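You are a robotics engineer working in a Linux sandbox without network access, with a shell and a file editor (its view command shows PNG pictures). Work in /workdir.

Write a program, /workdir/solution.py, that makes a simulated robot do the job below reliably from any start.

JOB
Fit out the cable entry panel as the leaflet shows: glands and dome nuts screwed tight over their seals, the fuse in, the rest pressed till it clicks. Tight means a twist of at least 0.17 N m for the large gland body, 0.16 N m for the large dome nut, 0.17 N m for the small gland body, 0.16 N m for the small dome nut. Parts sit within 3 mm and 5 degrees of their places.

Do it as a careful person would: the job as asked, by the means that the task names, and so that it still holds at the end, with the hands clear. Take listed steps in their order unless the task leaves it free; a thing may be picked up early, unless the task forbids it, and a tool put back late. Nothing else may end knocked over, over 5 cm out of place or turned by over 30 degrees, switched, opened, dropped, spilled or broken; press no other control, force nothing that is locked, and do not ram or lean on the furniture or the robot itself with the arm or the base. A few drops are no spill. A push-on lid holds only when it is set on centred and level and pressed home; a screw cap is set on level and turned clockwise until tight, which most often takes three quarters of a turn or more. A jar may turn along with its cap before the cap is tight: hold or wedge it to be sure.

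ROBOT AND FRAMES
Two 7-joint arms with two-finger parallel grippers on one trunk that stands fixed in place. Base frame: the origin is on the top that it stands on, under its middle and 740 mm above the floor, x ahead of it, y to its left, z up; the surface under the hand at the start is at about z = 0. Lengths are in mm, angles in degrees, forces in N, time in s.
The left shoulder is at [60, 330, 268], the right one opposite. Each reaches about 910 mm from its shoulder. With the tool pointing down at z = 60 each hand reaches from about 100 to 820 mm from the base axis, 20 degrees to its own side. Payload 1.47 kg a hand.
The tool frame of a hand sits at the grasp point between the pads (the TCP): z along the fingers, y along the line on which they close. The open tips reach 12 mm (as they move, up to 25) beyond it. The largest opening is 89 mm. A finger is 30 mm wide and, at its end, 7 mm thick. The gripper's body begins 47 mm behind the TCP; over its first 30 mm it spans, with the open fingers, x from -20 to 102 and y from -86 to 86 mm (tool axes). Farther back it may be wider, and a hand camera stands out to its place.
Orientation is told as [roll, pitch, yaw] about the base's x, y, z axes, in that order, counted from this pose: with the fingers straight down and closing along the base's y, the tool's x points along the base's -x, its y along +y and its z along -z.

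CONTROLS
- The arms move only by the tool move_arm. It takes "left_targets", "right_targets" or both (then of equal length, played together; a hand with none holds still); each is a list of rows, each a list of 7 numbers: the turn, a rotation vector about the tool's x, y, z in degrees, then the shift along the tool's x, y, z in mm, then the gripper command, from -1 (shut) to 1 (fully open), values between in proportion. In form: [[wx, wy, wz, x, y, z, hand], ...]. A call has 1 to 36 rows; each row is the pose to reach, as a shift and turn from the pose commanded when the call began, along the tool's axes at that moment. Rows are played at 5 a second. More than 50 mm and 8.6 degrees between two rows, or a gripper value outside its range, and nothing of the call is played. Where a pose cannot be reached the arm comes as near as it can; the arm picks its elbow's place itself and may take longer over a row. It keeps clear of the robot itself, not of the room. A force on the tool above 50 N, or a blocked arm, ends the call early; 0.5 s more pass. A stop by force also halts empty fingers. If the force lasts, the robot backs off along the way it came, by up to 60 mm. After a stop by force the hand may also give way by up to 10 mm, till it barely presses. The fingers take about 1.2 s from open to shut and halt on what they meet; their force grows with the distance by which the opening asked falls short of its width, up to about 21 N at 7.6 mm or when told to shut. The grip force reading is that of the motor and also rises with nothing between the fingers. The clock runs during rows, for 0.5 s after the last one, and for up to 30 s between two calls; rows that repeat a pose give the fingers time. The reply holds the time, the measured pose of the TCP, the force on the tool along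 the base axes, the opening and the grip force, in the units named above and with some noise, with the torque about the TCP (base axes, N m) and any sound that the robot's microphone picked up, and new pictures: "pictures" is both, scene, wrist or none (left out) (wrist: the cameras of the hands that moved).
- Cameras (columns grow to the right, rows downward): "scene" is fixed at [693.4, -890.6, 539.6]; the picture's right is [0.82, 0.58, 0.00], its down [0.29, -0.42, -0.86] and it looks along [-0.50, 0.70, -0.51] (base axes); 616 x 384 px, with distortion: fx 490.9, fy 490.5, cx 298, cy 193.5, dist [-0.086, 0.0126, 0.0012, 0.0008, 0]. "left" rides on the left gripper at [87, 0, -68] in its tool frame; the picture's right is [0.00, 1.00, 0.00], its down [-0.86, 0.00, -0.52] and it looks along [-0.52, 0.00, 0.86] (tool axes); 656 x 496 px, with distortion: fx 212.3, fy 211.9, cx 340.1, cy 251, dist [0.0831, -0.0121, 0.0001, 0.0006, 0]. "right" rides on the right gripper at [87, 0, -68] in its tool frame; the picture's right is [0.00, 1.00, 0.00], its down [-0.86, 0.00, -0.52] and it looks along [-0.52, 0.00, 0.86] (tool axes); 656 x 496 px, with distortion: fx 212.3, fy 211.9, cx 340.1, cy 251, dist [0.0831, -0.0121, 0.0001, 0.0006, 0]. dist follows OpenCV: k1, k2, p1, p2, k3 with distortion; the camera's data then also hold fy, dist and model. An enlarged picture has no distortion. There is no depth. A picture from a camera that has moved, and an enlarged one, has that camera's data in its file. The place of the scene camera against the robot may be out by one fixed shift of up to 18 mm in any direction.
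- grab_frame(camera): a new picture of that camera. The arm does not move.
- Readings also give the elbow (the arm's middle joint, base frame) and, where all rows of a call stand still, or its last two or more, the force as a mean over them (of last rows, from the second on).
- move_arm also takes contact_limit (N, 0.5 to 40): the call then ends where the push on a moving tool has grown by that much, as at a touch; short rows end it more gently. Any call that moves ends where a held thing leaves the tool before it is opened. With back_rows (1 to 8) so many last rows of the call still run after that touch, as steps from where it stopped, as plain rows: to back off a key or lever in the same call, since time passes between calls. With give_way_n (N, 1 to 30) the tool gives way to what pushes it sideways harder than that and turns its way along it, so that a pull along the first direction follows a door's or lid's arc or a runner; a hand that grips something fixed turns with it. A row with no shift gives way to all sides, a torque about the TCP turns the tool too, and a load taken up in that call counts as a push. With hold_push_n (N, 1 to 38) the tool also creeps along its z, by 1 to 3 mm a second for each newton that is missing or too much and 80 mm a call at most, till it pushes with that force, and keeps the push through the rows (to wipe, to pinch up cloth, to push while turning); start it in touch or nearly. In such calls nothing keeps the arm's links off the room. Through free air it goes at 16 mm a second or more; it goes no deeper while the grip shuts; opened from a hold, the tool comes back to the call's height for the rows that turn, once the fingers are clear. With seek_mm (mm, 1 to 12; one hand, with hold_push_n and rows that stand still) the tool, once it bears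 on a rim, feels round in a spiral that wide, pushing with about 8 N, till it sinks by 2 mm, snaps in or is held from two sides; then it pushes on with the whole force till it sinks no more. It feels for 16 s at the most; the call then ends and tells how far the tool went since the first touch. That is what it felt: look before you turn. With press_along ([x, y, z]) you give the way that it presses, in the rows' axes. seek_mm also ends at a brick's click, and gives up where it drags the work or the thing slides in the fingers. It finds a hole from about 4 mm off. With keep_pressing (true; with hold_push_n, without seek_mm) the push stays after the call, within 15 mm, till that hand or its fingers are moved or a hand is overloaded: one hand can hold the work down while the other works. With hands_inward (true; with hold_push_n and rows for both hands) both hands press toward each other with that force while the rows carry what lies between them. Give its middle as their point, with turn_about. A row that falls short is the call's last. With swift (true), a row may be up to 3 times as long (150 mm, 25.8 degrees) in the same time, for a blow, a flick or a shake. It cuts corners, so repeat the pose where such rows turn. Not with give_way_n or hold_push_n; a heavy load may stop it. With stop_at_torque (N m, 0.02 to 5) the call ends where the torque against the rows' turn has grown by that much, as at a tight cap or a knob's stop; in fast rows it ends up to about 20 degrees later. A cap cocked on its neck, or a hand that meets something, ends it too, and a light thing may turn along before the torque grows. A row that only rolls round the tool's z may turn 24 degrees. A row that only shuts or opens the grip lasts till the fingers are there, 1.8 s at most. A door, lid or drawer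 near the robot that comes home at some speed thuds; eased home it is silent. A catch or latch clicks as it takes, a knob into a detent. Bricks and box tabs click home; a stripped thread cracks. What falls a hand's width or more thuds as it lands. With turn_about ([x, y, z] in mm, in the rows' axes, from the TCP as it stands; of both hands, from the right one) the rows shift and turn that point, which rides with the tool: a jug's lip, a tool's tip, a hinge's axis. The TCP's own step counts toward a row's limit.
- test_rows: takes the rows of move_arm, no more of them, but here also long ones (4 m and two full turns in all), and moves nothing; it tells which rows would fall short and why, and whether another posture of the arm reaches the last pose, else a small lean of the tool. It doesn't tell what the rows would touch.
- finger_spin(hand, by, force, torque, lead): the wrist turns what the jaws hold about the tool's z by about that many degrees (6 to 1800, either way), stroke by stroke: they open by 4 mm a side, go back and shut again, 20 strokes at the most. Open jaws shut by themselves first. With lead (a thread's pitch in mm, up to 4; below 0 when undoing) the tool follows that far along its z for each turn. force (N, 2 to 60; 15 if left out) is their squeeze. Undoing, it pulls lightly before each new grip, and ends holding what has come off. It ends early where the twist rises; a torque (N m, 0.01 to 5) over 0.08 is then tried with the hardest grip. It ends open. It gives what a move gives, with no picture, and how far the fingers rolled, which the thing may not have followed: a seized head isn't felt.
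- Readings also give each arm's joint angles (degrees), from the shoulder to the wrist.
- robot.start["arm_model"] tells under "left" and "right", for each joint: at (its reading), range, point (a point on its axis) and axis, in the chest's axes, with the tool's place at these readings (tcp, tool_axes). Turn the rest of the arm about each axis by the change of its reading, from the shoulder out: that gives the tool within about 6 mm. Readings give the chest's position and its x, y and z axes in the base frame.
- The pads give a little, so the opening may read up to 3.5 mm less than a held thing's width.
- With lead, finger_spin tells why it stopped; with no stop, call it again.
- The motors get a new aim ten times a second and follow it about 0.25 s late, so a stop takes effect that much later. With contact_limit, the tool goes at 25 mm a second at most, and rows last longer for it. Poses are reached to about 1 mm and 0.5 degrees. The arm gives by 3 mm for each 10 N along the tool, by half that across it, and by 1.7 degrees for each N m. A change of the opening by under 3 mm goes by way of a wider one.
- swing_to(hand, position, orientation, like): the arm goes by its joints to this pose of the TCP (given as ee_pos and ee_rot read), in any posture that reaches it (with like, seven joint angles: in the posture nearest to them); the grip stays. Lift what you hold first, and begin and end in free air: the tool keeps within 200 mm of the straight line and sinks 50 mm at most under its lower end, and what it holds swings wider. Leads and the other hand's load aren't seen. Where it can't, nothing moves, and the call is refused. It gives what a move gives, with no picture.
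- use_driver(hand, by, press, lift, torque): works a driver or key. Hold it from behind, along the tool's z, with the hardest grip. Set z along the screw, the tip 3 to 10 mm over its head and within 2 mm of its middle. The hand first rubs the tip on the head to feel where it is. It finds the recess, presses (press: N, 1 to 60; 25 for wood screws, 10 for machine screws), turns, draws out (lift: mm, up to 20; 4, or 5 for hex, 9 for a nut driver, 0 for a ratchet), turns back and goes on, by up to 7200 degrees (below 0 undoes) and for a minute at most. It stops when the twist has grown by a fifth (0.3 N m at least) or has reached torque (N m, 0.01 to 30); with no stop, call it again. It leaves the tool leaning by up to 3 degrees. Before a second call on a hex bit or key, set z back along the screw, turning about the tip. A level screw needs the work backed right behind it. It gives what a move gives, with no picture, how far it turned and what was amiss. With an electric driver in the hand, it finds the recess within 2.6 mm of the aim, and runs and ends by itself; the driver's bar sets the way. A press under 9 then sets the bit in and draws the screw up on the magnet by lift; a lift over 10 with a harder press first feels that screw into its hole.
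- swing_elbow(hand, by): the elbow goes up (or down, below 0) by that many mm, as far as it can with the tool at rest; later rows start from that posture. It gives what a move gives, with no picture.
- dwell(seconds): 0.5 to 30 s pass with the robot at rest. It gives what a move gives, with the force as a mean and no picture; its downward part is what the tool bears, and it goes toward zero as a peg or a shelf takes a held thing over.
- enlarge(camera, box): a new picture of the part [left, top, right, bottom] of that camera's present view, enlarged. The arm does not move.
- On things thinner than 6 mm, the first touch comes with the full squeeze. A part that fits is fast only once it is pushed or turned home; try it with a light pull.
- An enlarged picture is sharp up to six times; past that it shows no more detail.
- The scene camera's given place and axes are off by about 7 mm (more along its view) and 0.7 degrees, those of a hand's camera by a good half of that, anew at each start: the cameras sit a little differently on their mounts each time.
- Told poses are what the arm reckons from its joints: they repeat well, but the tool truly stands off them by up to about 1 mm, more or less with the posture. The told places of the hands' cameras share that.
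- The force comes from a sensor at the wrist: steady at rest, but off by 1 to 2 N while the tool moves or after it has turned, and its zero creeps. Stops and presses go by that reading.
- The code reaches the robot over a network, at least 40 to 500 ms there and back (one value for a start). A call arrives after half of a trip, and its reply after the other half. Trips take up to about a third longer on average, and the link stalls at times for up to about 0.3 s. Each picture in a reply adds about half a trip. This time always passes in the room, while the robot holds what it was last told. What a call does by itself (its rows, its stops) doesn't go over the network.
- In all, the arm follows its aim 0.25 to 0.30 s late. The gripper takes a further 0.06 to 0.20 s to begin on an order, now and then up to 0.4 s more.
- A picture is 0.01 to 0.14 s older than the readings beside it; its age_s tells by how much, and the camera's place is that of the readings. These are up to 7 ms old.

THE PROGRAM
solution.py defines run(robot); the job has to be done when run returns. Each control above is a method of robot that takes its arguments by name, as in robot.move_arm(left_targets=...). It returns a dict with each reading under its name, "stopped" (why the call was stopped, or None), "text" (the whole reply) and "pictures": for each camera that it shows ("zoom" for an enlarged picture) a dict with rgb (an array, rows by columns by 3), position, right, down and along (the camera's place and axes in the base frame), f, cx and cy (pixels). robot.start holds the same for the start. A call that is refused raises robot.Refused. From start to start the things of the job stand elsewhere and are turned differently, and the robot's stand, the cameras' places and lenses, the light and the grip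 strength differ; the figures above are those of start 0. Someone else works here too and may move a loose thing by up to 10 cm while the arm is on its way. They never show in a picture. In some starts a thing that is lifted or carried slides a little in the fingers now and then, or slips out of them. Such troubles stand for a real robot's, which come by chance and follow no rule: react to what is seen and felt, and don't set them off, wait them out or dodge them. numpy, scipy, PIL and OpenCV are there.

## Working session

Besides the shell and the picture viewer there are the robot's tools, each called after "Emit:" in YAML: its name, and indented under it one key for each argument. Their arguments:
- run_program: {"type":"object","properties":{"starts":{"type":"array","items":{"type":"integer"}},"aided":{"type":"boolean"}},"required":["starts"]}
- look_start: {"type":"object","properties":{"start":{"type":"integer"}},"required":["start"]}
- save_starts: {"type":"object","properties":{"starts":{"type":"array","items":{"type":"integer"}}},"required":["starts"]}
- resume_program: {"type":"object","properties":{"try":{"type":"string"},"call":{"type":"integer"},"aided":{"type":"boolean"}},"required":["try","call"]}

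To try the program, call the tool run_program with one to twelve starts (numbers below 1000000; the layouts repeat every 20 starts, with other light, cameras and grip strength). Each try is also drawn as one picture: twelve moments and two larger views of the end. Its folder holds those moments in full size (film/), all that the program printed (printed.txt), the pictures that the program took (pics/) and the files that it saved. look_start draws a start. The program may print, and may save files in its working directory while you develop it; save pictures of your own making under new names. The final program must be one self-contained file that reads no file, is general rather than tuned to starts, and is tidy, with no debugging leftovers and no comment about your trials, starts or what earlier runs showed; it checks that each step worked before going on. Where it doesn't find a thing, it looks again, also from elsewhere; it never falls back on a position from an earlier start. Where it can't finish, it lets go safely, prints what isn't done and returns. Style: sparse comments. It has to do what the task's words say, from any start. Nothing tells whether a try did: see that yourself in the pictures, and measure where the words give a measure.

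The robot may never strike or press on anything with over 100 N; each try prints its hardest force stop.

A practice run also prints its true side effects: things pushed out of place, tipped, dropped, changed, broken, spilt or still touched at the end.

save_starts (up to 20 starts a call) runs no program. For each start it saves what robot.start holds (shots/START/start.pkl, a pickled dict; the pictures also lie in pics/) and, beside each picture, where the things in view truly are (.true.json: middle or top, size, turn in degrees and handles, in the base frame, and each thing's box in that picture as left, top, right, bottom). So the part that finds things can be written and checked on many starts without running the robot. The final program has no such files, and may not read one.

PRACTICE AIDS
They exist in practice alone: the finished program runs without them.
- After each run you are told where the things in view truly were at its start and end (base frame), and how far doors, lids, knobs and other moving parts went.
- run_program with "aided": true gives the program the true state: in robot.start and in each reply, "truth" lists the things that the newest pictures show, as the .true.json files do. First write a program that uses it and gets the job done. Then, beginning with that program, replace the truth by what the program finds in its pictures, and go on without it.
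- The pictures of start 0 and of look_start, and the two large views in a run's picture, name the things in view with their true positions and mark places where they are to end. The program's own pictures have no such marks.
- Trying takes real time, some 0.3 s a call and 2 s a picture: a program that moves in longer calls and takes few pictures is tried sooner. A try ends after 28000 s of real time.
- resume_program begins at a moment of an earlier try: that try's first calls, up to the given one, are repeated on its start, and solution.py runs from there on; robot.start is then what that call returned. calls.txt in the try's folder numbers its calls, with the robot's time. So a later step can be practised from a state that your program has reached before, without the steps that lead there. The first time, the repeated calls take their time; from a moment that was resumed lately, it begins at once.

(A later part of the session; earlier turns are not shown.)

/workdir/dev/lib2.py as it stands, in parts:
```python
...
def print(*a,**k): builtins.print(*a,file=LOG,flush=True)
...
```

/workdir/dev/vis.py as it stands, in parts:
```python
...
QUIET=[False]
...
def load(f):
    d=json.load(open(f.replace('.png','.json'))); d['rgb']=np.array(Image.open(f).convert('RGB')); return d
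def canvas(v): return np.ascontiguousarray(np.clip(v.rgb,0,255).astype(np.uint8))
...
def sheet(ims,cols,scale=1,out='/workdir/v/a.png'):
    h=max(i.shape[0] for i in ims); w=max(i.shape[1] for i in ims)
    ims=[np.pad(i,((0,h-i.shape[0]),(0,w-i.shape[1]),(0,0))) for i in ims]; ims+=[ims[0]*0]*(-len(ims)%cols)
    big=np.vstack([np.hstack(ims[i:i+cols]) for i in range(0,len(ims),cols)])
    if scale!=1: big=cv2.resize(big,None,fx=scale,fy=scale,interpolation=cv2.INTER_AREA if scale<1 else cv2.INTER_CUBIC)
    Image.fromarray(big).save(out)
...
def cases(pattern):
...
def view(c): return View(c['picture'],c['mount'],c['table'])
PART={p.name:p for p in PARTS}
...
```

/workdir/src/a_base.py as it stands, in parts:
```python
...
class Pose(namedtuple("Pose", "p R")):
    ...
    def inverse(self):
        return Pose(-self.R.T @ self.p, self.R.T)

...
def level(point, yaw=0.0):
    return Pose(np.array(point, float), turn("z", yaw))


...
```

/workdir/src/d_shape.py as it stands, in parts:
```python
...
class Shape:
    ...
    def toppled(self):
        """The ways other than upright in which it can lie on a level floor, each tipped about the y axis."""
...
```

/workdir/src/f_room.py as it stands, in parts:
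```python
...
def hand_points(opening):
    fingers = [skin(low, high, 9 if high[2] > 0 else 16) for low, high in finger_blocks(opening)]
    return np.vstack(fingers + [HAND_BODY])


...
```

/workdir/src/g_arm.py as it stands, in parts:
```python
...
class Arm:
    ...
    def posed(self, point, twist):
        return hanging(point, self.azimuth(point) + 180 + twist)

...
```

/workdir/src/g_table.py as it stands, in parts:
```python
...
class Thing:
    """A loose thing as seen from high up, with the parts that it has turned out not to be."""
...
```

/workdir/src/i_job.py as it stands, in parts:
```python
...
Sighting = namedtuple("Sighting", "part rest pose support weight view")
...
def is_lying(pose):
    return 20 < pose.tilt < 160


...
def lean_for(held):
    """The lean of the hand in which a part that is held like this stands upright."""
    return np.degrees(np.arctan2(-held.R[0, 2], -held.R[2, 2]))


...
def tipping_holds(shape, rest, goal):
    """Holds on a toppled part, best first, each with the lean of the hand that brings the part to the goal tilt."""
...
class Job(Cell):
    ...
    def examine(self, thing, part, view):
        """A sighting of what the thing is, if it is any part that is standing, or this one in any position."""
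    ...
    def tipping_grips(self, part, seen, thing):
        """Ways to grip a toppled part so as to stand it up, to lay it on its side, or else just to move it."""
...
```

```bash
cd /workdir; sed -n 1,290p src/i_job.py
```

```text
# ---------------------------------------------------------------- the job

PITCH = 1.5
TIGHT = 0.36
# For each kind of part: how far above its seat it stops, by how much that may be off, the push, and the shifts
# along the tool's x at which it is tried. Those with a single try are felt into place instead.
INSERTION = {"body": (6, 1.8, 4.5, (0, 0.7, -0.7)), "nut": (6, 3, 4.5, (0, 0.7, -0.7)),
             "seal": (1, 2, 8, (0,)), "snap": (0, 2.5, 8, (0,)),
             "fuse": (2.5, 3, 7, (0.4, 1.1, -0.3)), "cap": (1.3, 2.5, 4, (0, 0.7, -0.7))}
OTHER_SURVEY = [(330, 30, 60), (330, -20, 60), (330, -65, 60), (380, -100, -40), (520, -45, -90), (520, 0, -60)]


STANDING = level([0, 0, 0])

# Square: the hand's yaw when it is square on the part. Lean: that for putting the part down, if it is only to be moved.
Grip = namedtuple("Grip", "hand square width opening lean")
Sighting = namedtuple("Sighting", "part rest pose support weight view")


class Setback(Exception):
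    """A step went wrong in a way that starting over with the part may mend."""


def tone_of(shape, pose, view):
    top = shape.solids[-1].high
    return np.nanmedian(view.at(view.tones, pose(around(top * [0.85, 0.85, 1], 1.5)[0])), axis=0)


def is_lying(pose):
    return 20 < pose.tilt < 160


def recognise(part, view, foot, reach, rest=STANDING, first_yaw=0):
    """How the part would have to stand or lie near this place, and how well that agrees with the view."""
    shape, steps = part.shape, np.linspace(-reach, reach, 2 * int(reach / 0.9) + 1)
    yaws = first_yaw + np.arange(0, 90 if is_lying(rest) else shape.period or 1, 6)
    pose, _ = search(shape, [view], [level(foot, yaw) @ rest for yaw in yaws], grid(steps, steps, [0]), 0.7)
    spread = [2, 2, 0.5 if rest is STANDING else 1, 0, 0, 4 if len(yaws) > 1 else 0]
    pose, support = refine(shape, [view], pose, spread, frame=pose @ rest.inverse())
    if rest is STANDING:
        support -= 0.4 * max(0.0, np.nan_to_num(tone_gap(tone_of(shape, pose, view), part.tone), nan=9.0) - 1)
    return Sighting(part, rest, pose, support, (support - 0.2) * np.sqrt(len(shape.visible(pose, view)[0])), view)


def recognise_toppled(part, view, foot):
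    rests = [rest for rest in part.shape.toppled() if is_lying(rest) or part.kind not in REVERSIBLE]
    return [recognise(part, view, foot, 14, rest, yaw) for rest in rests for yaw in range(0, 360 if is_lying(rest) else 1, 90)]


def lean_for(held):
    """The lean of the hand in which a part that is held like this stands upright."""
    return np.degrees(np.arctan2(-held.R[0, 2], -held.R[2, 2]))


def pad_cover(shape, held):
    """How long a stretch of the part's widest portion lies between the pads."""
    sideways = held(shape.corners)[:, 1]
    widest = shape.corners[sideways > sideways.max() - 0.1]
    x, y, z = held(skin(widest.min(0), widest.max(0), 1)).T
    inside = (np.abs(x) < 14.3) & (z < tip_reach(2 * y.max()) - 0.7)
    return np.hypot(np.ptp(x[inside]), np.ptp(z[inside])) if inside.any() else 0.0


def tipping_holds(shape, rest, goal):
    """Holds on a toppled part, best first, each with the lean of the hand that brings the part to the goal tilt."""
    width = np.ptp(rest(shape.corners)[:, 1])
    fingers = np.vstack([hand_points(width), hand_points(width + 10)])
    # A part that is let go of a little short of upright falls the rest of the way by itself.
    slack = 5 if goal else 0.45 * np.degrees(np.arctan(shape.solids[0].low[:, 1].max() / shape.middle[2]))
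    holds = []
    for lean in (25, 18, 10, 3):
        exact = lean - rest.tilt + goal
        final = float(np.clip(-66, exact, exact + slack))
        tipped, options = hanging([0, 0, 0], 0) @ leaning(final), []
        for x, z in grid(range(-12, 31, 3), range(1, 18, 2)):
            hand = hanging([x, 0, 0], 180) @ leaning(lean) @ level(-tip_reach(width) * UP)
            hand = hand.shifted((z - hand(fingers)[:, 2].min()) * UP)
            held = hand.inverse() @ rest
            drop = max(0.0, (tipped @ held)(shape.corners)[:, 2].min() - tipped(fingers)[:, 2].min() + 1.5)
            cover = pad_cover(shape, held)
            if final > -84 and drop < (8 if goal else 4) and cover > 4:
                cost = drop + 40 / cover + 2 * (final - exact) / slack + abs(final) / 5 + (z < 2) + abs(x) / 30
                options.append((cost, hand, width, final))
        holds += sorted(options, key=lambda option: option[0])[:9:4]
    return [hold[1:] for hold in sorted(holds, key=lambda option: option[0])]


def measure_held(shape, view, guess):
    """The pose of a part in the fingers, where it may have slid and tipped between the pads."""
    closing = view.hand.R[:, 1]
    middle = guess([0, 0, shape.height / 2])
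    across = unit(np.cross(closing, middle - view.pose.p))
    frame = Pose(middle, np.c_[across, closing, np.cross(across, closing)])
    pose, support = refine(shape, [view], guess, [1, 0.6, 0, 0.7, 1.5, 0.7], frame=frame)
    if support < 0.55:
        poses = [frame @ Pose(np.zeros(3), turn("y", angle)) @ frame.inverse() @ guess for angle in range(-24, 25, 4)]
        shifts = grid(np.arange(-8, 8.1, 0.5), [-0.5, 0, 0.5], np.arange(-8, 8.1, 2)) @ frame.R.T
        start, _ = search(shape, [view], poses, shifts, 0.5)
        slid, better = refine(shape, [view], guess, [4, 0.6, 3, 0.7, 8, 0.7], (1, 0.6, 0.4), frame, start)
        if better > support + 0.1:
            return slid, better
    return pose, support


class Job(Cell):
    def __init__(self, robot):
        super().__init__(robot)
        self.part = self.held = self.lean = None
        self.width = 0.0
        self.snagged = False
        self.clicks = 0
        self.doubts = []

    # ------------------------------------------------------------ fetching

    def hover(self, thing, part):
        """Brings the camera as nearly over the thing as it can go and looks at it."""
        arm = self.arm
        width = part.shape.across(0)
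        grip = thing.foot + (part.tips + tip_reach(width)) * UP
        hands = self.handiest([arm.posed(grip, twist) for twist in range(-165, 166, 15)], width + 12, thing)
        others = [arm.posed(grip, twist) for twist in (0, 60, -60, 120, -120)]
        for hand in hands[:4] + others:
            for offset, z in ((87, 125), (87, 175), (45, 135), (45, 200)):
                goal = Pose(np.r_[hand([-offset, 0, 0])[:2], z + thing.foot[2]], hand.R)
                clear = clearances(self.boxes(), [goal], hand_points(arm.opening)).min() > 12
                if clear and abs(arm.twist(goal) - arm.twist(hand)) < 60 and self.travel(goal):
                    side = 66 if thing.racked and thing.radius < 4 else 42 if thing.stray else 36
                    return self.look(thing.foot + grid([-side, side], [-side, side], [0, 32]))
        return None

    def examine(self, thing, part, view):
        """A sighting of what the thing is, if it is any part that is standing, or this one in any position."""
        reach = 14.0 if thing.stray else 9.0
        if thing.racked and thing.radius < 4:
            steps = np.arange(-6, 6.1)
            rack, _ = search(RACK, [view], [self.rack @ level([0, 0, 0], yaw) for yaw in range(-4, 5)],
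                             grid(steps, steps, [0]), 1.0)
            thing.foot, reach = rack(SOCKETS[1]), 2.0
        done = [fitted.name for fitted, _ in self.fitted]
        kin = [other for other in PARTS if other.name not in done and (other.kind == "fuse") == (part.kind == "fuse")]
        best = max((recognise(other, view, thing.foot, reach) for other in kin), key=lambda seen: seen.support)
        if not thing.racked and (thing.stray or best.support < 0.55):
            best = max([best] + recognise_toppled(part, view, thing.foot), key=lambda seen: seen.weight)
        trace(" examine", thing.foot, best.part.name, round(best.rest.tilt), best.support, truth(best.part, best.pose))
        keep("case", "high", part.name, thing.foot)
        if best.support < (0.45 if is_lying(best.rest) else 0.38):
            return None
        shape = best.part.shape
        thing.foot = np.r_[best.pose(shape.middle)[:2], thing.foot[2]]
        thing.radius = np.linalg.norm((best.pose(shape.corners) - thing.foot)[:, :2], axis=1).max() - 2
        thing.is_not, thing.doubt = {other.name for other in PARTS if other is not best.part}, -5.0
        self.things = [thing] + [other for other in self.things
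                                 if np.linalg.norm(other.foot - thing.foot) > thing.radius + 6]
        return best

    def find(self, part):
        """Goes through the likely things; surveys the table anew when they turn out to be elsewhere."""
        for survey in (None, SURVEY, OTHER_SURVEY):
            if survey:
                self.survey(survey)
            suspects = [thing for thing in self.suspects if np.linalg.norm(thing.foot - self.hole(part).p) > 6]
            self.suspects = []
            for thing in sorted(self.things + suspects, key=lambda thing: thing.unlike(part))[:8]:
                if part.name not in thing.is_not and thing.unlike(part) < 3.5:
                    thing.is_not.add(part.name)
                    view = self.hover(thing, part)
                    seen = view and self.examine(thing, part, view)
                    if seen and seen.part is part:
                        return thing, seen
                    if not (seen or survey or thing.stray):
                        break
        return None, None

    def grips(self, part, pose, thing):
        """Ways to grip a standing part, best first. The awkward ones only serve to move it to a better spot."""
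        shape = part.shape
        squares = {0: [range(0, 360, 15)], 60: [range(0, 360, 60)], 360: [(0, 180), (90, 270)]}[shape.period]
        plain = [level([0, 0, -part.tips])]
        raised = max(part.tips, min(10, shape.height - 4))
        awkward = [level([offset, 0, -raised]) @ leaning(lean) for lean in (0, 12, 22, -15) for offset in (0, -7, 7)]
        for styles, margin, least in [(plain, 11, 1.5), (awkward, 10, 1.5), (awkward, 6, 0.3)][self.snagged:]:
            for skews in ((0,), (-10, 10), (-20, 20)) if shape.period else ((0,),):
                for angles in squares:
                    width = shape.across(angles[0])
                    opening = shape.across(angles[0] + skews[0]) + margin
                    hands = [hanging(thing.foot, pose.yaw + angle + skew) @ style @ level(-tip_reach(width) * UP)
                             for angle in angles for skew in skews for style in styles]
                    for hand in self.handiest(hands, opening, thing, least=least)[:5]:
                        angle = min(angles, key=lambda angle: abs(wrap(hand.yaw - pose.yaw - angle)))
                        seated = hanging(self.hole(part).p, self.panel.yaw + angle)
                        if styles is awkward:
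                            yield Grip(hand, pose.yaw + angle, width, opening, lean_for(hand.inverse() @ pose))
                        elif shape.period < 360 or abs(self.arm.twist(seated)) < MAX_TWIST - 5:
                            yield Grip(hand, pose.yaw + angle, width, opening, None)

    def tipping_grips(self, part, seen, thing):
        """Ways to grip a toppled part so as to stand it up, to lay it on its side, or else just to move it."""
        shape, rest = part.shape, seen.rest
        heading = (seen.pose @ rest.inverse()).yaw
        alike = (180 if part.kind in REVERSIBLE else 360) if is_lying(rest) else min(shape.period or 15, 180)
        tiers = [(0, 90 if rest.tilt > 120 else 0), (0, rest.tilt), (180, rest.tilt)]
        for margin, (about, goal) in [(margin, tier) for margin in (10, 5)[self.snagged:] for tier in tiers]:
            for hold, width, lean in tipping_holds(shape, level([0, 0, 0], about) @ rest, goal):
                hands = [level(thing.foot, heading + about + yaw) @ hold for yaw in range(0, 360, alike)]
                for hand in self.handiest(hands, width + margin, thing)[:2]:
                    yield Grip(hand, hand.yaw, width, width + margin, lean)

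    def fetch(self, part, thing, seen):
        """Takes the part in the fingers."""
        arm, shape = self.arm, part.shape
        for grip in self.grips(part, seen.pose, thing) if seen.rest is STANDING else self.tipping_grips(part, seen, thing):
            rise = seen.pose(shape.corners)[:, 2].max() + 12 - grip.hand(hand_points(grip.width))[:, 2].min()
            if abs(arm.asked - grip.opening) > 1:
                arm.jaws(grip.opening)
            if self.travel(grip.hand.shifted(rise * UP), onward=grip.hand):
                break
        else:
            raise Trouble(f"the {part.name} is out of reach")
        trace(" grip", grip, arm.twist(grip.hand), arm.joints)
        low = self.look(shape.box(seen.pose, 5))
        turning = 1 if shape.period or is_lying(seen.rest) else 0
        pose, _ = refine(shape, [seen.view, low], seen.pose, [1.5, 1.5, 0.7, 0, 0, 2 * turning], frame=level(thing.foot))
        pose, support = refine(shape, [low], pose, [0.6, 0.6, 0.3, 0, 0, turning], frame=level(thing.foot))
        trace(" low", support, pose.p - seen.pose.p, truth(part, pose))
        keep("case", "low", part.name, tuple(pose))
        if support < 0.3:
            raise Setback("it is no longer where it was seen")
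        hand = grip.hand.shifted((pose(shape.middle) - thing.foot) * [1, 1, 0])
        self.snagged = not (arm.go(hand.shifted((rise - 8) * UP)) and arm.lower(rise - 8, 6, 3))
        if self.snagged:
            arm.lift(rise)
            raise Setback("the fingers could not get down beside it")
        arm.jaws(0)
        arm.play([arm.aim])
        # A toppled hexagon is gripped on its corners and may roll onto its flats.
        if not max(1.5, min(grip.width, shape.across(0)) - 4) < arm.opening < grip.width + 1.5:
            arm.jaws(grip.opening)
            arm.lift(rise)
            raise Setback("the fingers did not close on it")
        held = arm.pose.inverse() @ Pose(pose.p, turn("z", arm.pose.yaw - grip.square) @ seen.pose.R)
        self.held = held.shifted(-held(shape.middle) * [0, 1, 0])
        self.width, self.lean = grip.width, grip.lean
        self.things.remove(thing)

    def set_down(self, part):
        """Puts the held part on a free patch of table that is easy to reach."""
        arm, shape = self.arm, part.shape
        lean = lean_for(self.held) if self.lean is None else self.lean
        tipped = hanging([0, 0, 0], 0) @ leaning(lean)
        z = -min((tipped @ self.held)(shape.corners)[:, 2].min(), tipped(hand_points(self.width))[:, 2].min() - 1.5)
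        steps = np.arange(-300, 301, 20)
        spots = at_height(self.panel.p[:2] + grid(steps, steps), 0)
        room = np.min([distance(box, spots + 5 * UP) for box in self.boxes()], axis=0)
        reach = np.linalg.norm(spots - arm.shoulder, axis=1)
        cost = np.clip(90 - room, 0, None) + np.clip(abs(reach - (400 if lean > -30 else 490)) - 100, 0, None)
        cost += np.clip(110 - spots[:, 0], 0, None) + np.linalg.norm(spots - arm.aim.p, axis=1) / 30
        for spot in spots[np.argsort(cost)[:90:3]]:
            hands = [arm.posed(spot + z * UP, twist) @ leaning(lean) for twist in (-120, -90, -60, -30, 30, 60, 90, 120)]
            hands = [hand.shifted((spot - (hand @ self.held)(shape.middle)) * [1, 1, 0]) for hand in hands]
            for hand in self.handiest(hands, self.width + 10, least=1)[:3]:
                way = self.way_to(hand.shifted(12 * UP), self.held(shape.corners), hand.shifted(-3 * UP))
                if way is not None and arm.glide(way):
                    self.check_grip()
                    arm.lower(16, 4.5)
                    trace(" set down", hand, lean, arm.pose.p - hand.p, arm.joints)
                    arm.jaws(self.width + 10)
                    self.held = None
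                    arm.lift(shape.height + 25)
                    self.things.append(Thing(spot, shape.radius, part.tone, -5.0, True))
                    if lean < -30:
                        self.straighten()
                    return
        raise Trouble(f"the {part.name} could not be put down")

    # ------------------------------------------------------------ bringing it to its place

    def hole(self, part):
        return self.panel @ level([*HOLES[part.hole][0], 0])

    def check_grip(self):
        arm = self.arm
        if 1.5 <= arm.opening < self.width - 3:
            arm.play([arm.aim] * 5)
        if arm.opening < 1.5:
            self.held = None
            raise Setback("it slipped out of the fingers")
```

```bash
cd /workdir; sed -n 290,540p src/i_job.py; cat dev/hooks.py dev/mode.py dev/build.sh dev/x4.py dev/vis.py
```

```text
    def carry(self, part, poses):
        """Takes the held part to the first of these poses that it can, about 10 mm over its opening."""
        arm = self.arm
        for _ in range(3):
            for pose in poses:
                hand = pose @ self.held.inverse()
                above = hand.shifted((part.entry + 10 - part.seat) * UP)
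                way = self.way_to(above, self.held(part.shape.corners), hand)
                if way is not None:
                    break
            else:
                raise Trouble(f"the place of the {part.name} is out of reach")
            arrived = arm.glide(way)
            self.check_grip()
            if arrived:
                return pose
        raise Setback("the arm was stopped on the way")

    def seats(self, part):
        """The ways in which the part can sit in its place, handiest first."""
        arm, hole = self.arm, self.hole(part)
        point = np.r_[hole.p[:2], part.seat]
        if part.shape.period == 360:
            return [level(point, hole.yaw)]
        offset = Pose(np.zeros(3), DOWN) @ self.held
        poses = [level(point, arm.posed(point, twist).yaw + offset.yaw) for twist in range(-150, 151, 15)]
        hands = [pose @ self.held.inverse() for pose in poses]
        hands = self.handiest(hands, self.width + 10, part.hole, 150 if part.shape.period else None)
        return [hand @ self.held for hand in hands]

    def line_up(self, part, seat):
        """Measures the part in the fingers and the opening under it in one view. Returns the seat as seen."""
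        arm, shape = self.arm, part.shape
        stack = [(other, pose) for other, pose in self.fitted if other.hole == part.hole]
        base, base_pose = stack[0] if stack else (None, self.hole(part))
        socket = base.shape if stack else Shape(prism(-0.02, 0, HOLES[part.hole][1]))
        points = np.vstack([shape.box(arm.pose @ self.held, 4), socket.box(base_pose, 2)])
        view = self.look(points, base)
        guess = view.hand @ self.held
        pose, support = measure_held(shape, view, guess)
        trace(" in hand", support, view.hand.R.T @ (pose.p - guess.p), spin_of(view.hand.R.T @ pose.R @ guess.R.T @ view.hand.R), truth(part, pose))
        keep("case", "held", part.name, (tuple(self.held), tuple(base_pose)))
        self.held = view.hand.inverse() @ pose
        view.screens += shape.placed(pose)
        found, support = refine(socket, [view], base_pose, [0.5, 0.5, 0, 0, 0, 2 if socket.period else 0], (1, 0.6, 0.4))
        trace(" socket", support, found.p - base_pose.p, found.p - self.hole(part).p)
        return level(np.r_[(found.p if support > 0.3 else seat.p)[:2], part.seat], seat.yaw)

    def foot_height(self):
        return (self.arm.pose @ self.held).p[2]

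    def insert(self, part):
        """Lowers the held part into or onto its place, as far as it goes without turning. Returns its seat."""
        arm = self.arm
        stop, slack, force, shifts = INSERTION[part.kind]
        seat = self.carry(part, self.seats(part))

        def is_in():
            return self.foot_height() < part.seat + stop + slack or arm.clicks > self.clicks

        for attempt in range(3):
            seat = self.line_up(part, seat)
            for shift in shifts:
                hand = seat @ self.held.inverse() @ level([shift, 0, 0])
                arm.go(hand.shifted((part.entry + 3 - part.seat) * UP))
                arm.lower(arm.aim.p[2] - hand.p[2] - stop + 1.5, force)
                trace(" inserted", self.foot_height() - part.seat - stop, arm.clicks)
                if len(shifts) == 1 and not is_in():
                    arm.play([arm.aim] * 2, hold_push_n=8, seek_mm=2 + attempt)
                    trace(" sought", self.foot_height() - part.seat - stop, arm.clicks, (arm.pose @ self.held).p - seat.p)
                self.check_grip()
                if is_in():
                    return seat
            arm.go(hand.shifted((part.entry + 10 - part.seat) * UP), 10)
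            self.check_grip()
        raise Setback("it does not go into its place")

    def place(self, part):
        """Puts the held part in, starts its thread if it has one, and lets go. Returns where it should be now."""
        arm, rest = self.arm, self.arm.force
        pose = self.insert(part)
        if part.shape.period == 60:
            start = arm.aim @ self.held
            turns = [level(-PITCH * angle / 360 * UP, -angle) for angle in range(8, 121, 8)]
            arm.play([start @ step @ self.held.inverse() for step in turns], stop_at_torque=0.5)
            pose = level(np.r_[pose.p[:2], np.clip(self.foot_height(), part.seat + 4.5, part.seat + 6.5)])
        elif arm.force[2] - rest[2] > 6:
            arm.play([arm.aim.shifted(max(1.2, 0.3 * (arm.force[2] - rest[2])) * UP)] * 2)
        arm.jaws(self.width + 11)
        self.held = None
        return pose

    def look_in_place(self, part):
        """The pose of a part that is nowhere else to be found, if it has fallen into its place."""
        arm, shape, hole = self.arm, part.shape, self.hole(part)
        seat = level(np.r_[hole.p[:2], part.seat], hole.yaw)
        self.width = shape.across(0)
        arm.jaws(self.width + 11)
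        above = seat([0, 0, shape.height + 22 + tip_reach(0)])
        hands = self.handiest([arm.posed(above, twist) for twist in range(-150, 151, 30)], self.width + 11)
        if any(self.travel(hand) for hand in hands):
            try:
                pose = self.inspect(part, seat, np.arange(-1.2, 10, 0.4), range(0, shape.period % 360 or 1, 4), 0.45)
                return pose if shape.period == 60 else seat
            except Setback:
                pass
        raise Trouble(f"the {part.name} was not found")

    # ------------------------------------------------------------ making it fast

    def inspect(self, part, guess, rises, yaws=(0,), least=0.3):
        """The pose of a part in its place, which may stand higher or be turned. It is looked at from up to three sides."""
        arm, shape = self.arm, part.shape
        for _ in range(3):
            view = self.look(np.vstack([shape.box(guess.shifted(rise * UP), 4) for rise in (min(rises), max(rises))]))
            poses = [guess @ level([0, 0, 0], yaw) for yaw in yaws]
            pose, _ = search(shape, [view], poses, np.outer(rises, UP), 0.5)
            pose, support = refine(shape, [view], pose, [0.3, 0.3, 1.5, 0, 0, 3 if shape.period else 0], (1, 0.6, 0.4))
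            trace(" inspect", support, pose, "proud", pose.p[2] - part.seat, truth(part, pose))
            keep("case", "placed", part.name, tuple(guess))
            if support > least:
                return pose
            arm.roll(60 * np.sign(arm.wound()), rest=1)
        raise Setback("it is not in its place")

    def wind(self, part, guess):
        """With open fingers, turns the hand back and sets it square on the flats. Returns the part's pose."""
        arm = self.arm
        grip = (part.tips + tip_reach(self.width)) * UP
        centred = hanging(guess.p + grip, arm.aim.yaw)
        if arm.pose.apart(centred) > 1.6:
            arm.go(centred)
        arm.roll(-60 * ((155 - arm.wound()) // 60), rest=1)
        pose = self.inspect(part, guess, np.arange(-1.5, 9, 0.4) + part.seat - guess.p[2], range(-30, 30, 4))
        yaw = arm.aim.yaw + wrap(pose.yaw - arm.aim.yaw, 60) - 0.5
        yaw -= 60 * (arm.wound() + yaw - arm.aim.yaw > MAX_TWIST)
        pose = level(np.r_[guess.p[:2], pose.p[2]], yaw)
        arm.go(hanging(pose.p + grip, yaw))
        return pose

    def tighten(self, part):
        """Turns on in small steps with the hardest grip until the twist at rest shows that it is tight."""
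        arm = self.arm
        arm.play([arm.aim] * 2)
        rest = arm.moment[2]
        arm.jaws(0)
        for _ in range(12):
            arm.roll(1.0 if part.kind == "body" else 3.0, PITCH, rest=2)
            if arm.moment[2] - rest >= TIGHT:
                return True
        return False

    def screw(self, part, pose):
        arm = self.arm
        resisted = False
        for _ in range(14):
            pose = self.wind(part, pose)
            proud, twist = pose.p[2] - part.seat, arm.wound()
            tight = resisted and self.tighten(part)
            if not tight:
                arm.jaws(self.width - 3)
                resisted = not arm.roll(min(twist + 150, 300), PITCH, 23 if proud > 2 else 9, rest=1, stop_at_torque=0.25)
                resisted |= arm.opening > self.width + 1.5
            arm.jaws(self.width + 11)
            pose = level(pose.p - PITCH * (twist - arm.wound()) / 360 * UP, arm.pose.yaw)
            if tight:
                if proud > 1.8:
                    raise Trouble(f"the {part.name} binds before it is down")
                return level(np.r_[pose.p[:2], part.seat], pose.yaw)
        raise Trouble(f"the {part.name} does not get tight")

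    def press(self, part, pose, forces, opening=0.0):
        """Presses the part down with the finger tips, harder each time, until a click is heard."""
        arm, snaps = self.arm, self.arm.snaps
        arm.go(hanging(pose([0, 0, part.shape.height + tip_reach(opening) + 4]), arm.aim.yaw), 15)
        arm.jaws(opening)
        arm.lower(pose.p[2] - part.seat + 7.5, 4)
        # The arm gives outward as it pushes, so the push leans toward the shoulder.
        way = unit(0.28 * unit((arm.shoulder - pose.p) * [1, 1, 0]) - UP)
        for force in forces:
            if arm.snaps > snaps or not arm.play([arm.aim] * 5, hold_push_n=force, press_along=(way @ arm.aim.R).tolist()):
                break
        trace(" pressed", part.name, force, arm.snaps, arm.pops)
        arm.go(arm.aim.shifted(-10 * way), 5)
        arm.jaws(self.width + 10)

    def seat_it(self, part, seat):
        """Presses a part until it is seen and heard to be home."""
        arm, latches = self.arm, part.kind in ("snap", "cap")
        above = hanging(seat([0, 0, part.shape.height + 14 + tip_reach(0)]), arm.aim.yaw)
        for forces in ((7, 9, 11), (9, 11, 13), (10, 13, 16), (12, 16, 21), None):
            arm.go(above, 15)
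            pose = self.inspect(part, seat, np.arange(-1.2, 10, 0.4))
            proud = pose.p[2] - part.seat
            if proud < 3 and arm.clicks > self.clicks if latches else proud < 1.6:
                break
            if forces is None:
                if proud > 2.5:
                    raise Trouble(f"the {part.name} does not go home")
                self.doubts += [f"the {part.name} was not heard to click home"] if latches else []
                break
            self.press(part, pose, forces)
            if part.kind == "cap" and arm.pops and arm.clicks <= self.clicks:
                # The holder under the cap has come loose, and only takes again when it is pressed itself.
                holder, base = next(item for item in self.fitted if item[0].hole == part.hole)
                self.press(holder, base, forces, self.width + 0.6)
        self.clicks = arm.clicks if latches else self.clicks
        return seat

    def fit(self, part):
        self.part = part
        for _ in range(12):
            try:
                trace("=====", part.name)
                if self.held is not None:
                    self.set_down(part)
                thing, seen = self.find(part)
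                if seen:
                    self.fetch(part, thing, seen)
                    if self.lean is not None:
                        continue
                pose = self.place(part) if seen else self.look_in_place(part)
                pose = self.screw(part, pose) if part.shape.period == 60 else self.seat_it(part, pose)
                self.fitted.append((part, pose))
                self.arm.lift(max(0.0, part.seat + part.shape.height + 40 - self.arm.aim.p[2]))
                keep("fitted", self, part)
                return
            except Setback as setback:
                trace("SETBACK", part.name, setback)
                print(f"{part.name}: {setback}; trying again")
                if self.held is None:
                    self.survey(SURVEY)
        raise Trouble(f"the {part.name} could not be fitted")

    def withdraw(self):
        """Puts down whatever is still in the fingers and lifts the hand clear."""
        if self.held is not None:
            self.set_down(self.part)
        if self.arm is not None:
            self.arm.lift(max(0.0, 220 - self.arm.aim.p[2]))


# ---- dev hooks
import pickle, builtins, time
LOG=open('log.txt','w'); DEV={'t':0,'truth':{},'n':0,'data':[]}
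def fmt(x):
    if isinstance(x,Arm):
        a=x; ex=[l[:130] for l in DEV.get('text','').split('\n') if not l.startswith(('left_','right_','t:','chest','left joints','right joints','stopped','stops so'))]
        return f"p{fmt(a.pose.p)} e{fmt(a.pose.p-a.aim.p)} yaw{a.pose.yaw%360:.1f} F{fmt(a.force)} M{a.moment[2]:.2f} o{a.opening} q7 {a.joints[6]} {a.stopped[:18]+a.stopped[28:90]} {ex or ''}"
    if isinstance(x,Pose): return f"<{fmt(x.p)} y{wrap(x.yaw):.1f} t{min(x.tilt,180-x.tilt):.1f}>"
    if isinstance(x,(np.ndarray,np.floating,float)): return str(np.round(np.asarray(x,float),2).tolist()).replace(', ',',')
    if isinstance(x,(list,tuple)): return '['+','.join(fmt(v) for v in x)+']'
    if isinstance(x,dict): return '{'+','.join(f'{k}:{fmt(v)}' for k,v in x.items())+'}' if x else ''
    return str(x)
def trace(*a): builtins.print(f"{DEV['t']:.0f}",*map(fmt,a),file=LOG,flush=True)
def keep(kind,*a):
    if kind=='reply':
        r=a[1]; DEV['t']=r['t']; DEV['text']=r['text']
        for t in r.get('truth') or []: DEV['truth'][t['name']]=t
    if kind=='picture':
        DEV['n']+=1; DEV['last']=dict(a[1],position=a[2].told.p); DEV['arm']=a[0]; DEV['view']=a[2]
    if kind=='case':
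        pickle.dump(dict(zip(('tag','name','extra'),a),picture=DEV['last'],mount=DEV['arm'].mount,table=DEV['arm'].lens.table,hand=tuple(DEV['view'].hand),opening=DEV['arm'].opening,truth=DEV['truth'].get(a[1]),t=DEV['t']),open('cases.pkl','ab'))
    if kind=='setup':
        c=a[0]; arm=c.arm
        pickle.dump(dict(mount=arm.mount,panel=tuple(c.panel),leaflet=tuple(c.leaflet),truth=dict(DEV['truth']),side=arm.side,table=arm.lens.table,opening=0),open('setup.pkl','wb'))
    if kind=='fitted' and a[1].kind in('body','nut') and DEV['truth']:
        a[0].arm.picture(); trace(' YAWS',{n[:9]:t['yaw'] for n,t in DEV['truth'].items() if 'body' in n or 'nut' in n})
    if kind=='end' and 'END' in globals(): END(a[0])
def truth(part,pose):
    t=DEV['truth'].get(part.name)
    if not t or DEV.get('seen',{}).get(part.name)!=DEV['n']: return ''
    h=t['size'][2]; e=pose([0,0,h/2])-t['centre']
    return f"TRUTH e{fmt(e)} foot{t['foot_top_z'][0]} yaw{t['yaw']} eyaw{wrap(pose.yaw-t['yaw'],part.shape.period or 1e-9):.1f} tilt{t['tilt']}"
class Spy:
    def __init__(s,r): s.r=r; s.start=r.start; s.Refused=r.Refused
    def __getattr__(s,n):
        f=getattr(s.r,n)
        def g(**k):
            r=f(**k)
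            for t in r.get('truth') or []: DEV['truth'][t['name']]=t; DEV.setdefault('seen',{})[t['name']]=DEV['n']+(n in('enlarge','grab_frame'))
            if n=='test_rows' and 'fall short' in r['text']: trace('   test:',r['text'][:150])
            return r
        return g
def chosen(robot):
    return PARTS
#!/bin/bash
# build.sh [experiment.py]
cd /workdir; cat src/[a-y]_*.py dev/hooks.py dev/mode.py ${1:-src/z_run.py} > solution.py; python3 -c "import ast;ast.parse(open('solution.py').read())"

class Done(Exception): pass
def drop(job, part, rng):
    arm = job.arm
    for _ in range(10):
        p = arm.aim.p + (job.hole(part).p - arm.aim.p) * rng.uniform(0.1, 0.8)
        if rng.random() < 0.7 and distance(fixture_boxes(job.panel)[1], p * [1, 1, 0] + 5 * UP) < 45: continue
        z = 100 if distance(fixture_boxes(job.panel)[1], p * [1, 1, 0] + 5 * UP) < 60 else 66
        goal = arm.posed(np.r_[p[:2], z + part.tips * 0.5], rng.uniform(-90, 90)) @ leaning(-rng.uniform(35, 60))
        way = job.way_to(goal, job.held(part.shape.corners))
        if way is not None and arm.glide(way): break
    else: trace('NO WAY', part.name); arm.lift(60)
    arm.jaws(job.width + 25); arm.lift(50); arm.jaws(0); arm.picture()
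    t = DEV['truth'][part.name]; trace('DROPPED', part.name, t['centre'], t['tilt'], job.panel.inverse()(t['centre']))
    job.check_grip()
def run(robot):
    robot = Spy(robot); job = Job(robot); job.choose_arm(); job.get_bearings(); keep('setup', job); arm = job.arm
    rng = np.random.default_rng(int(abs(arm.mount[0]) * 1e5)); count = {}
    def place(part):
        count[part.name] = count.get(part.name, 0) + 1
        if count[part.name] == 1: drop(job, part, rng)
        job.set_down(part); raise Done()
    job.place = place
    for part in PARTS[::-1][(arm.side == 'left')::2]:
        try: job.fit(part)
        except Done: trace('RESULT ok', part.name)
        except (Trouble, Setback) as e:
            trace('RESULT FAIL', part.name, e)
            if job.held is not None: arm.jaws(60); job.held = None; arm.lift(50)
    job.withdraw()
import sys,glob,pickle,json,time,os
import numpy as np
from PIL import Image
sys.path.insert(0,'/workdir/dev')
def fmt(x):
    if isinstance(x,(np.ndarray,np.floating,float)): return str(np.round(np.asarray(x,float),2).tolist()).replace(', ',',')
    if isinstance(x,(list,tuple)): return '['+','.join(fmt(v) for v in x)+']'
    return str(x)
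QUIET=[False]
def trace(*a):
    if not QUIET[0]: print(*map(fmt,a))
def keep(*a,**k): pass
for f in sorted(glob.glob('/workdir/src/[a-y]_*.py')): exec(compile(open(f).read(),f,'exec'))
def load(f):
    d=json.load(open(f.replace('.png','.json'))); d['rgb']=np.array(Image.open(f).convert('RGB')); return d
def canvas(v): return np.ascontiguousarray(np.clip(v.rgb,0,255).astype(np.uint8))
def dots(im,uv,c=(255,0,255),r=0):
    for u in uv:
        if np.isfinite(u).all() and abs(u).max()<5000: cv2.circle(im,(int(round(u[0])),int(round(u[1]))),r,c,-1)
def sheet(ims,cols,scale=1,out='/workdir/v/a.png'):
    h=max(i.shape[0] for i in ims); w=max(i.shape[1] for i in ims)
    ims=[np.pad(i,((0,h-i.shape[0]),(0,w-i.shape[1]),(0,0))) for i in ims]; ims+=[ims[0]*0]*(-len(ims)%cols)
    big=np.vstack([np.hstack(ims[i:i+cols]) for i in range(0,len(ims),cols)])
    if scale!=1: big=cv2.resize(big,None,fx=scale,fy=scale,interpolation=cv2.INTER_AREA if scale<1 else cv2.INTER_CUBIC)
    Image.fromarray(big).save(out)
def label(im,t,y=14): cv2.putText(im,t,(3,y),0,.5,(255,255,0),1,cv2.LINE_AA); return im
def cases(pattern):
    out=[]
    for f in sorted(glob.glob(f'/workdir/runs/{pattern}/cases.pkl')):
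        with open(f,'rb') as h:
            while True:
                try: c=pickle.load(h)
                except EOFError: break
                c['run']=f.split('/')[-2]; c['hand']=Pose(*c['hand']); out.append(c)
    return out
def view(c): return View(c['picture'],c['mount'],c['table'])
PART={p.name:p for p in PARTS}
SEAT=Pose(np.array([87,0,-68.]),np.array([[0,1,0],[-.857,0,-.515],[-.515,0,.857]]).T)
def tile(v,items,size=380,pad=1.5,mid=None,rad=None):
    sh,P=items[0]; im=canvas(v); mid=P([0,0,sh.height/2]) if mid is None else mid; c=v.project(mid); s=(rad or max(sh.radius,sh.height/2)*pad)/v.pixel_size(mid)
    A=np.array([[1,0,s-c[0]],[0,1,s-c[1]]])*size/2/s
    im=cv2.warpAffine(im,A,(size,size),flags=cv2.INTER_CUBIC); im=(255*(im/255.)**.7).astype(np.uint8)
    for (sh,P),col in zip(items,[(255,0,255),(255,255,0),(0,255,255)]): dots(im,v.project(P(sh.visible(P,v)[0]))@A[:,:2].T+A[:,2],col,1)
    return im
```

```bash
cd /workdir; ls runs | tail -12; for r in runs/025_start160 runs/025_start163 runs/025_start161; do echo == $r; grep -n -B6 "out of reach" $r/log.txt | grep -v "  move" | cut -c1-230 | head -24; done
```

```text
023_start121
023_start125
023_start128
023_start131
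023_start132
024_start140
024_start147
024_start150
025_start160
025_start161
025_start163
025_start165
== runs/025_start160
50-99 rack <[585.26,-308.77,0.0] y138.0 t0.0> 0.85
51-99 stock 13 [[[407.0,-413.0,0.0],0.0],[[-62.0,-319.0,0.0],1.4]]
52-99 ===== fuse cap
53-99   way to [322.85,-392.97,125.0] 0.0 at 340.06
55-104  examine [407.45,-413.23,0.0] fuse cap 90 0.79 TRUTH e[-0.98,-0.81,0.03] foot-2.0 yaw-10.0 eyaw0.0 tilt90
56:104 RESULT FAIL fuse cap the fuse cap is out of reach
== runs/025_start163
68-104 rack <[577.42,-335.88,0.0] y144.0 t0.0> 0.82
69-104 stock 12 [[[374.0,-366.0,0.0],0.0],[[86.0,-581.0,0.0],0.9],[[99.0,-546.0,0.0],1.0]]
70-104 ===== fuse cap
71-104   way to [339.62,-285.76,125.0] -75.43 at 339.8
73-109  examine [374.39,-365.51,0.0] fuse cap 90 0.94 TRUTH e[-0.28,-0.04,-0.16] foot-3.0 yaw-72.0 eyaw-0.0 tilt90
74:109 RESULT FAIL fuse cap the fuse cap is out of reach
--
308-464   way to [576.0,-503.31,37.37] 121.82 at 125.0
311-473  set down <[576.0,-503.31,25.37] y-76.7 t65.0> -65.0 [-0.2,-0.09,-0.27] [-33.5,80.6,-8.7,35.8,47.9,117.5,-142.0]
--
328-495   way to [585.58,-491.48,37.22] -121.7 at 125.0
331-502  set down <[585.58,-491.48,25.22] y41.2 t66.0> -66.0 [0.52,-0.02,6.48] [6.2,88.6,-25.7,23.5,-20.3,117.6,130.6]
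--
425-629 rack <[577.42,-335.88,0.0] y144.0 t0.0> 0.82
426-629 stock 12 [[[532.0,-504.0,0.0],0.1],[[471.0,-424.0,0.0],0.0],[[381.0,-388.0,0.0],0.0],[[391.0,-503.0,0.0],0.0],[[235.0,28.0,0.0],0.0],[[85.0,-581.0,0.0],0.9],[[98.0,-546.0,0.0],1.0]]
427-629 ===== blue gland seal
428-629   way to [217.99,-57.48,125.0] 19.1 at 339.94
430-636  examine [234.59,27.92,0.0] blue gland seal 90 0.78 TRUTH e[0.19,0.76,0.06] foot-3.0 yaw-106.0 eyaw0.0 tilt90
431:636 RESULT FAIL blue gland seal the blue gland seal is out of reach
== runs/025_start161
616-548    test: left hand would fall short: row 8, 9, 10, 11 (row 8: the arm would meet the robot's body; short by 13.0 mm and 8.0 degrees; no clear posture reaches t
617-548    test: left hand would fall short: row 3, 4, 5, 6, 7, 8, 9, 10, 11, 12 (row 3: the arm would meet the robot's body; short by 16.0 mm and 4.0 degrees; no clea
618-548    test: left hand would fall short: row 10, 11, 12, 13 (row 10: the arm would meet the robot's body; short by 7.0 mm and 0.0 degrees; no clear posture reaches
619-548    test: left hand would fall short: row 10, 11, 12, 13 (row 10: the arm would meet the robot's body; short by 7.0 mm and 0.0 degrees; no clear posture reaches
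620-548    test: left hand would fall short: row 4, 5, 6, 7, 8, 9, 10, 11, 12, 13, 14 (row 4: the arm would meet the robot's body; short by 13.0 mm and 3.0 degrees; no
621-548   no way to [32.2,47.16,46.26] 58.44 6
622:548 RESULT FAIL fuse the fuse is out of reach
--
876-977 rack <[237.43,-48.53,0.0] y54.0 t0.0> 0.77
877-977 stock 13 [[[512.0,388.0,0.0],0.0],[[41.0,60.0,0.0],0.0],[[373.0,64.0,0.0],0.0],[[19.0,64.0,0.0],0.0],[[559.0,285.0,0.0],1.0]]
878-977 ===== red gland seal
879-977   way to [500.04,302.23,125.0] 85.99 at 340.14
881-982  examine [511.58,388.46,0.0] red gland seal 90 0.74 TRUTH e[0.56,-0.83,0.89] foot-4.0 yaw-88.0 eyaw0.0 tilt90
882:982 RESULT FAIL red gland seal the red gland seal is out of reach
--
926-1064   way to [574.33,518.01,46.11] -121.34 at 46.11
929-1071  set down <[574.33,518.01,34.11] y78.7 t65.0> -65.0 [-0.13,0.09,0.69] [-41.4,79.4,10.7,37.2,32.0,113.4,-136.9]
--
946-1103   way to [573.77,515.18,39.69] -121.08 at 39.69
949-1110  set down <[573.77,515.18,27.69] y78.7 t65.0> -65.0 [0.53,0.12,1.31] [-48.3,81.7,31.5,39.2,14.1,109.4,-131.4]
```

```bash
cd /workdir/dev; cat > t27.py <<'E'
from vis import *
class FakeArm(Arm):
    def __init__(s,side):
        s.side=side; s.sign=1 if side=='left' else -1; s.shoulder=np.array([60,330.*s.sign,0]); s.joints=np.zeros(7); s.aim=s.posed(np.array([400,330.*s.sign,125]),0); s.opening=0
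def fake(run):
    S=pickle.load(open(f'/workdir/runs/{run}/setup.pkl','rb')); j=Job(None); j.arm=FakeArm(S['side']); j.panel=Pose(*S['panel']); j.leaflet=Pose(*S['leaflet']); return j
if __name__=='__main__':
    j=fake('025_start160'); part=PART['fuse cap']
    for rest in part.shape.toppled():
        print(rest.tilt, rest.p)
        for about,goal in [(0,0),(0,rest.tilt),(180,rest.tilt)]:
            print(about,goal,[(round(lean_for(h.inverse())),w.round(1),f) for h,w,f in tipping_holds(part.shape,level([0,0,0],about)@rest,goal)])
    rest=[r for r in part.shape.toppled() if is_lying(r)][0]
    th=Thing(np.array([407,-413,0.]),8,None,0,True); j.things=[th]
    seen=Sighting(part,rest,level(th.foot,30)@rest,1,1,None)
    print(len(list(j.tipping_grips(part,seen,th))))
    hold=tipping_holds(part.shape,rest,0)[0]
    hand=level(th.foot,30)@hold[0]
    print(hand(hand_points(hold[1]))[:,2].min(),hand(hand_points(hold[1]+10))[:,2].min())
E
python3 t27.py
```

```text
180.0 [-8.57252759e-16  0.00000000e+00  1.40000000e+01]
0 0 []
0 180.0 [(3, np.float64(15.8), 3.0), (3, np.float64(15.8), 3.0), (3, np.float64(15.8), 3.0), (10, np.float64(15.8), 10.0), (10, np.float64(15.8), 10.0), (10, np.float64(15.8), 10.0), (18, np.float64(15.8), 18.0), (18, np.float64(15.8), 18.0), (18, np.float64(15.8), 18.0), (25, np.float64(15.8), 25.0), (25, np.float64(15.8), 25.0), (25, np.float64(15.8), 25.0)]
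180 180.0 [(3, np.float64(15.8), 3.0), (3, np.float64(15.8), 3.0), (3, np.float64(15.8), 3.0), (10, np.float64(15.8), 10.0), (10, np.float64(15.8), 10.0), (10, np.float64(15.8), 10.0), (18, np.float64(15.8), 18.0), (18, np.float64(15.8), 18.0), (18, np.float64(15.8), 18.0), (25, np.float64(15.8), 25.0), (25, np.float64(15.8), 25.0), (25, np.float64(15.8), 25.0)]
89.99999999999999 [-7.   0.   7.9]
0 0 [(10, np.float64(15.8), -66.0), (3, np.float64(15.8), -66.0), (3, np.float64(15.8), -66.0), (10, np.float64(15.8), -66.0), (3, np.float64(15.8), -66.0), (18, np.float64(15.8), -66.0), (10, np.float64(15.8), -66.0)]
0 89.99999999999999 [(3, np.float64(15.8), 3.0), (3, np.float64(15.8), 3.0), (3, np.float64(15.8), 3.0), (10, np.float64(15.8), 10.0), (10, np.float64(15.8), 10.0), (10, np.float64(15.8), 10.0), (18, np.float64(15.8), 18.0), (18, np.float64(15.8), 18.0), (18, np.float64(15.8), 18.0), (25, np.float64(15.8), 25.0), (25, np.float64(15.8), 25.0), (25, np.float64(15.8), 25.0)]
180 89.99999999999999 [(3, np.float64(15.8), 3.0), (3, np.float64(15.8), 3.0), (3, np.float64(15.8), 3.0), (10, np.float64(15.8), 10.0), (10, np.float64(15.8), 10.0), (10, np.float64(15.8), 10.0), (18, np.float64(15.8), 18.0), (18, np.float64(15.8), 18.0), (18, np.float64(15.8), 18.0), (25, np.float64(15.8), 25.0), (25, np.float64(15.8), 25.0), (25, np.float64(15.8), 25.0)]
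62
3.0 3.131340986212514
```

```bash
cd /workdir/dev; cat > t28.py <<'E'
from t27 import *
ims=[]
for run,name,t in [('025_start160','fuse cap',104),('025_start163','fuse cap',109),('025_start163','blue gland seal',636),('025_start161','red gland seal',982)]:
    c=min([c for c in cases(run) if c['tag']=='high'],key=lambda c:abs(c['t']-t)); v=view(c); ims.append(canvas(v))
    j=fake(run); part=PART[name]; th=Thing(np.array(c['extra']),8,None,0,True); j.things=[th]
    QUIET[0]=True
    seen=j.examine(th,part,v); print(run,name,seen.support,th.foot,len(list(j.tipping_grips(part,seen,th))))
    S=pickle.load(open(f'/workdir/runs/{run}/setup.pkl','rb'))
    print([(n[:12],np.round(np.linalg.norm(np.array(x['centre'])[:2]-th.foot[:2]))) for n,x in S['truth'].items() if np.linalg.norm(np.array(x['centre'])[:2]-th.foot[:2])<90])
sheet(ims,2,0.6)
E
python3 t28.py
```

```text
Traceback (most recent call last):
  File "/workdir/dev/t28.py", line 7, in <module>
    seen=j.examine(th,part,v); print(run,name,seen.support,th.foot,len(list(j.tipping_grips(part,seen,th))))
  File "/workdir/src/i_job.py", line 147, in examine
    trace(" examine", thing.foot, best.part.name, round(best.rest.tilt), best.support, truth(best.part, best.pose))
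                                                                                       ^^^^^
NameError: name 'truth' is not defined
```

View /workdir/v/a.png

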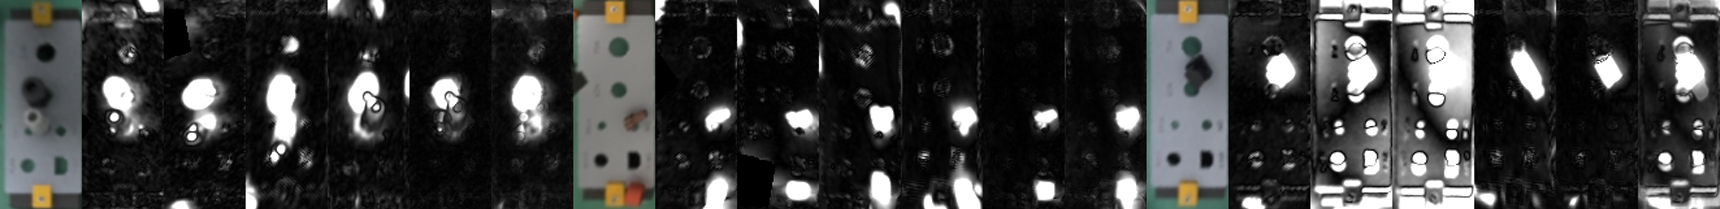

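```bash
cd /workdir/dev; sed -i 's/^def keep(\*a,\*\*k): pass/def keep(*a,**k): pass\ndef truth(*a): return ""/' vis.py; python3 t28.py
```

```text
025_start160 fuse cap 0.7926415652343516 [ 409.02536132 -412.80521297    0.        ] 50
[('white gromme', np.float64(23.0))]
025_start163 fuse cap 0.9427715255583109 [ 374.71730665 -366.0331601     0.        ] 0
[('mains inlet', np.float64(74.0)), ('fuse cap', np.float64(61.0))]
025_start163 blue gland seal 0.7755692331251478 [236.1878347   27.75785866   0.        ] 72
[('red gland se', np.float64(82.0)), ('blue gland s', np.float64(60.0)), ('large dome n', np.float64(37.0)), ('small dome n', np.float64(75.0))]
025_start161 red gland seal 0.7422595263957148 [511.3277572  387.19528359   0.        ] 70
[('red gland se', np.float64(43.0)), ('blue gland s', np.float64(22.0))]
```

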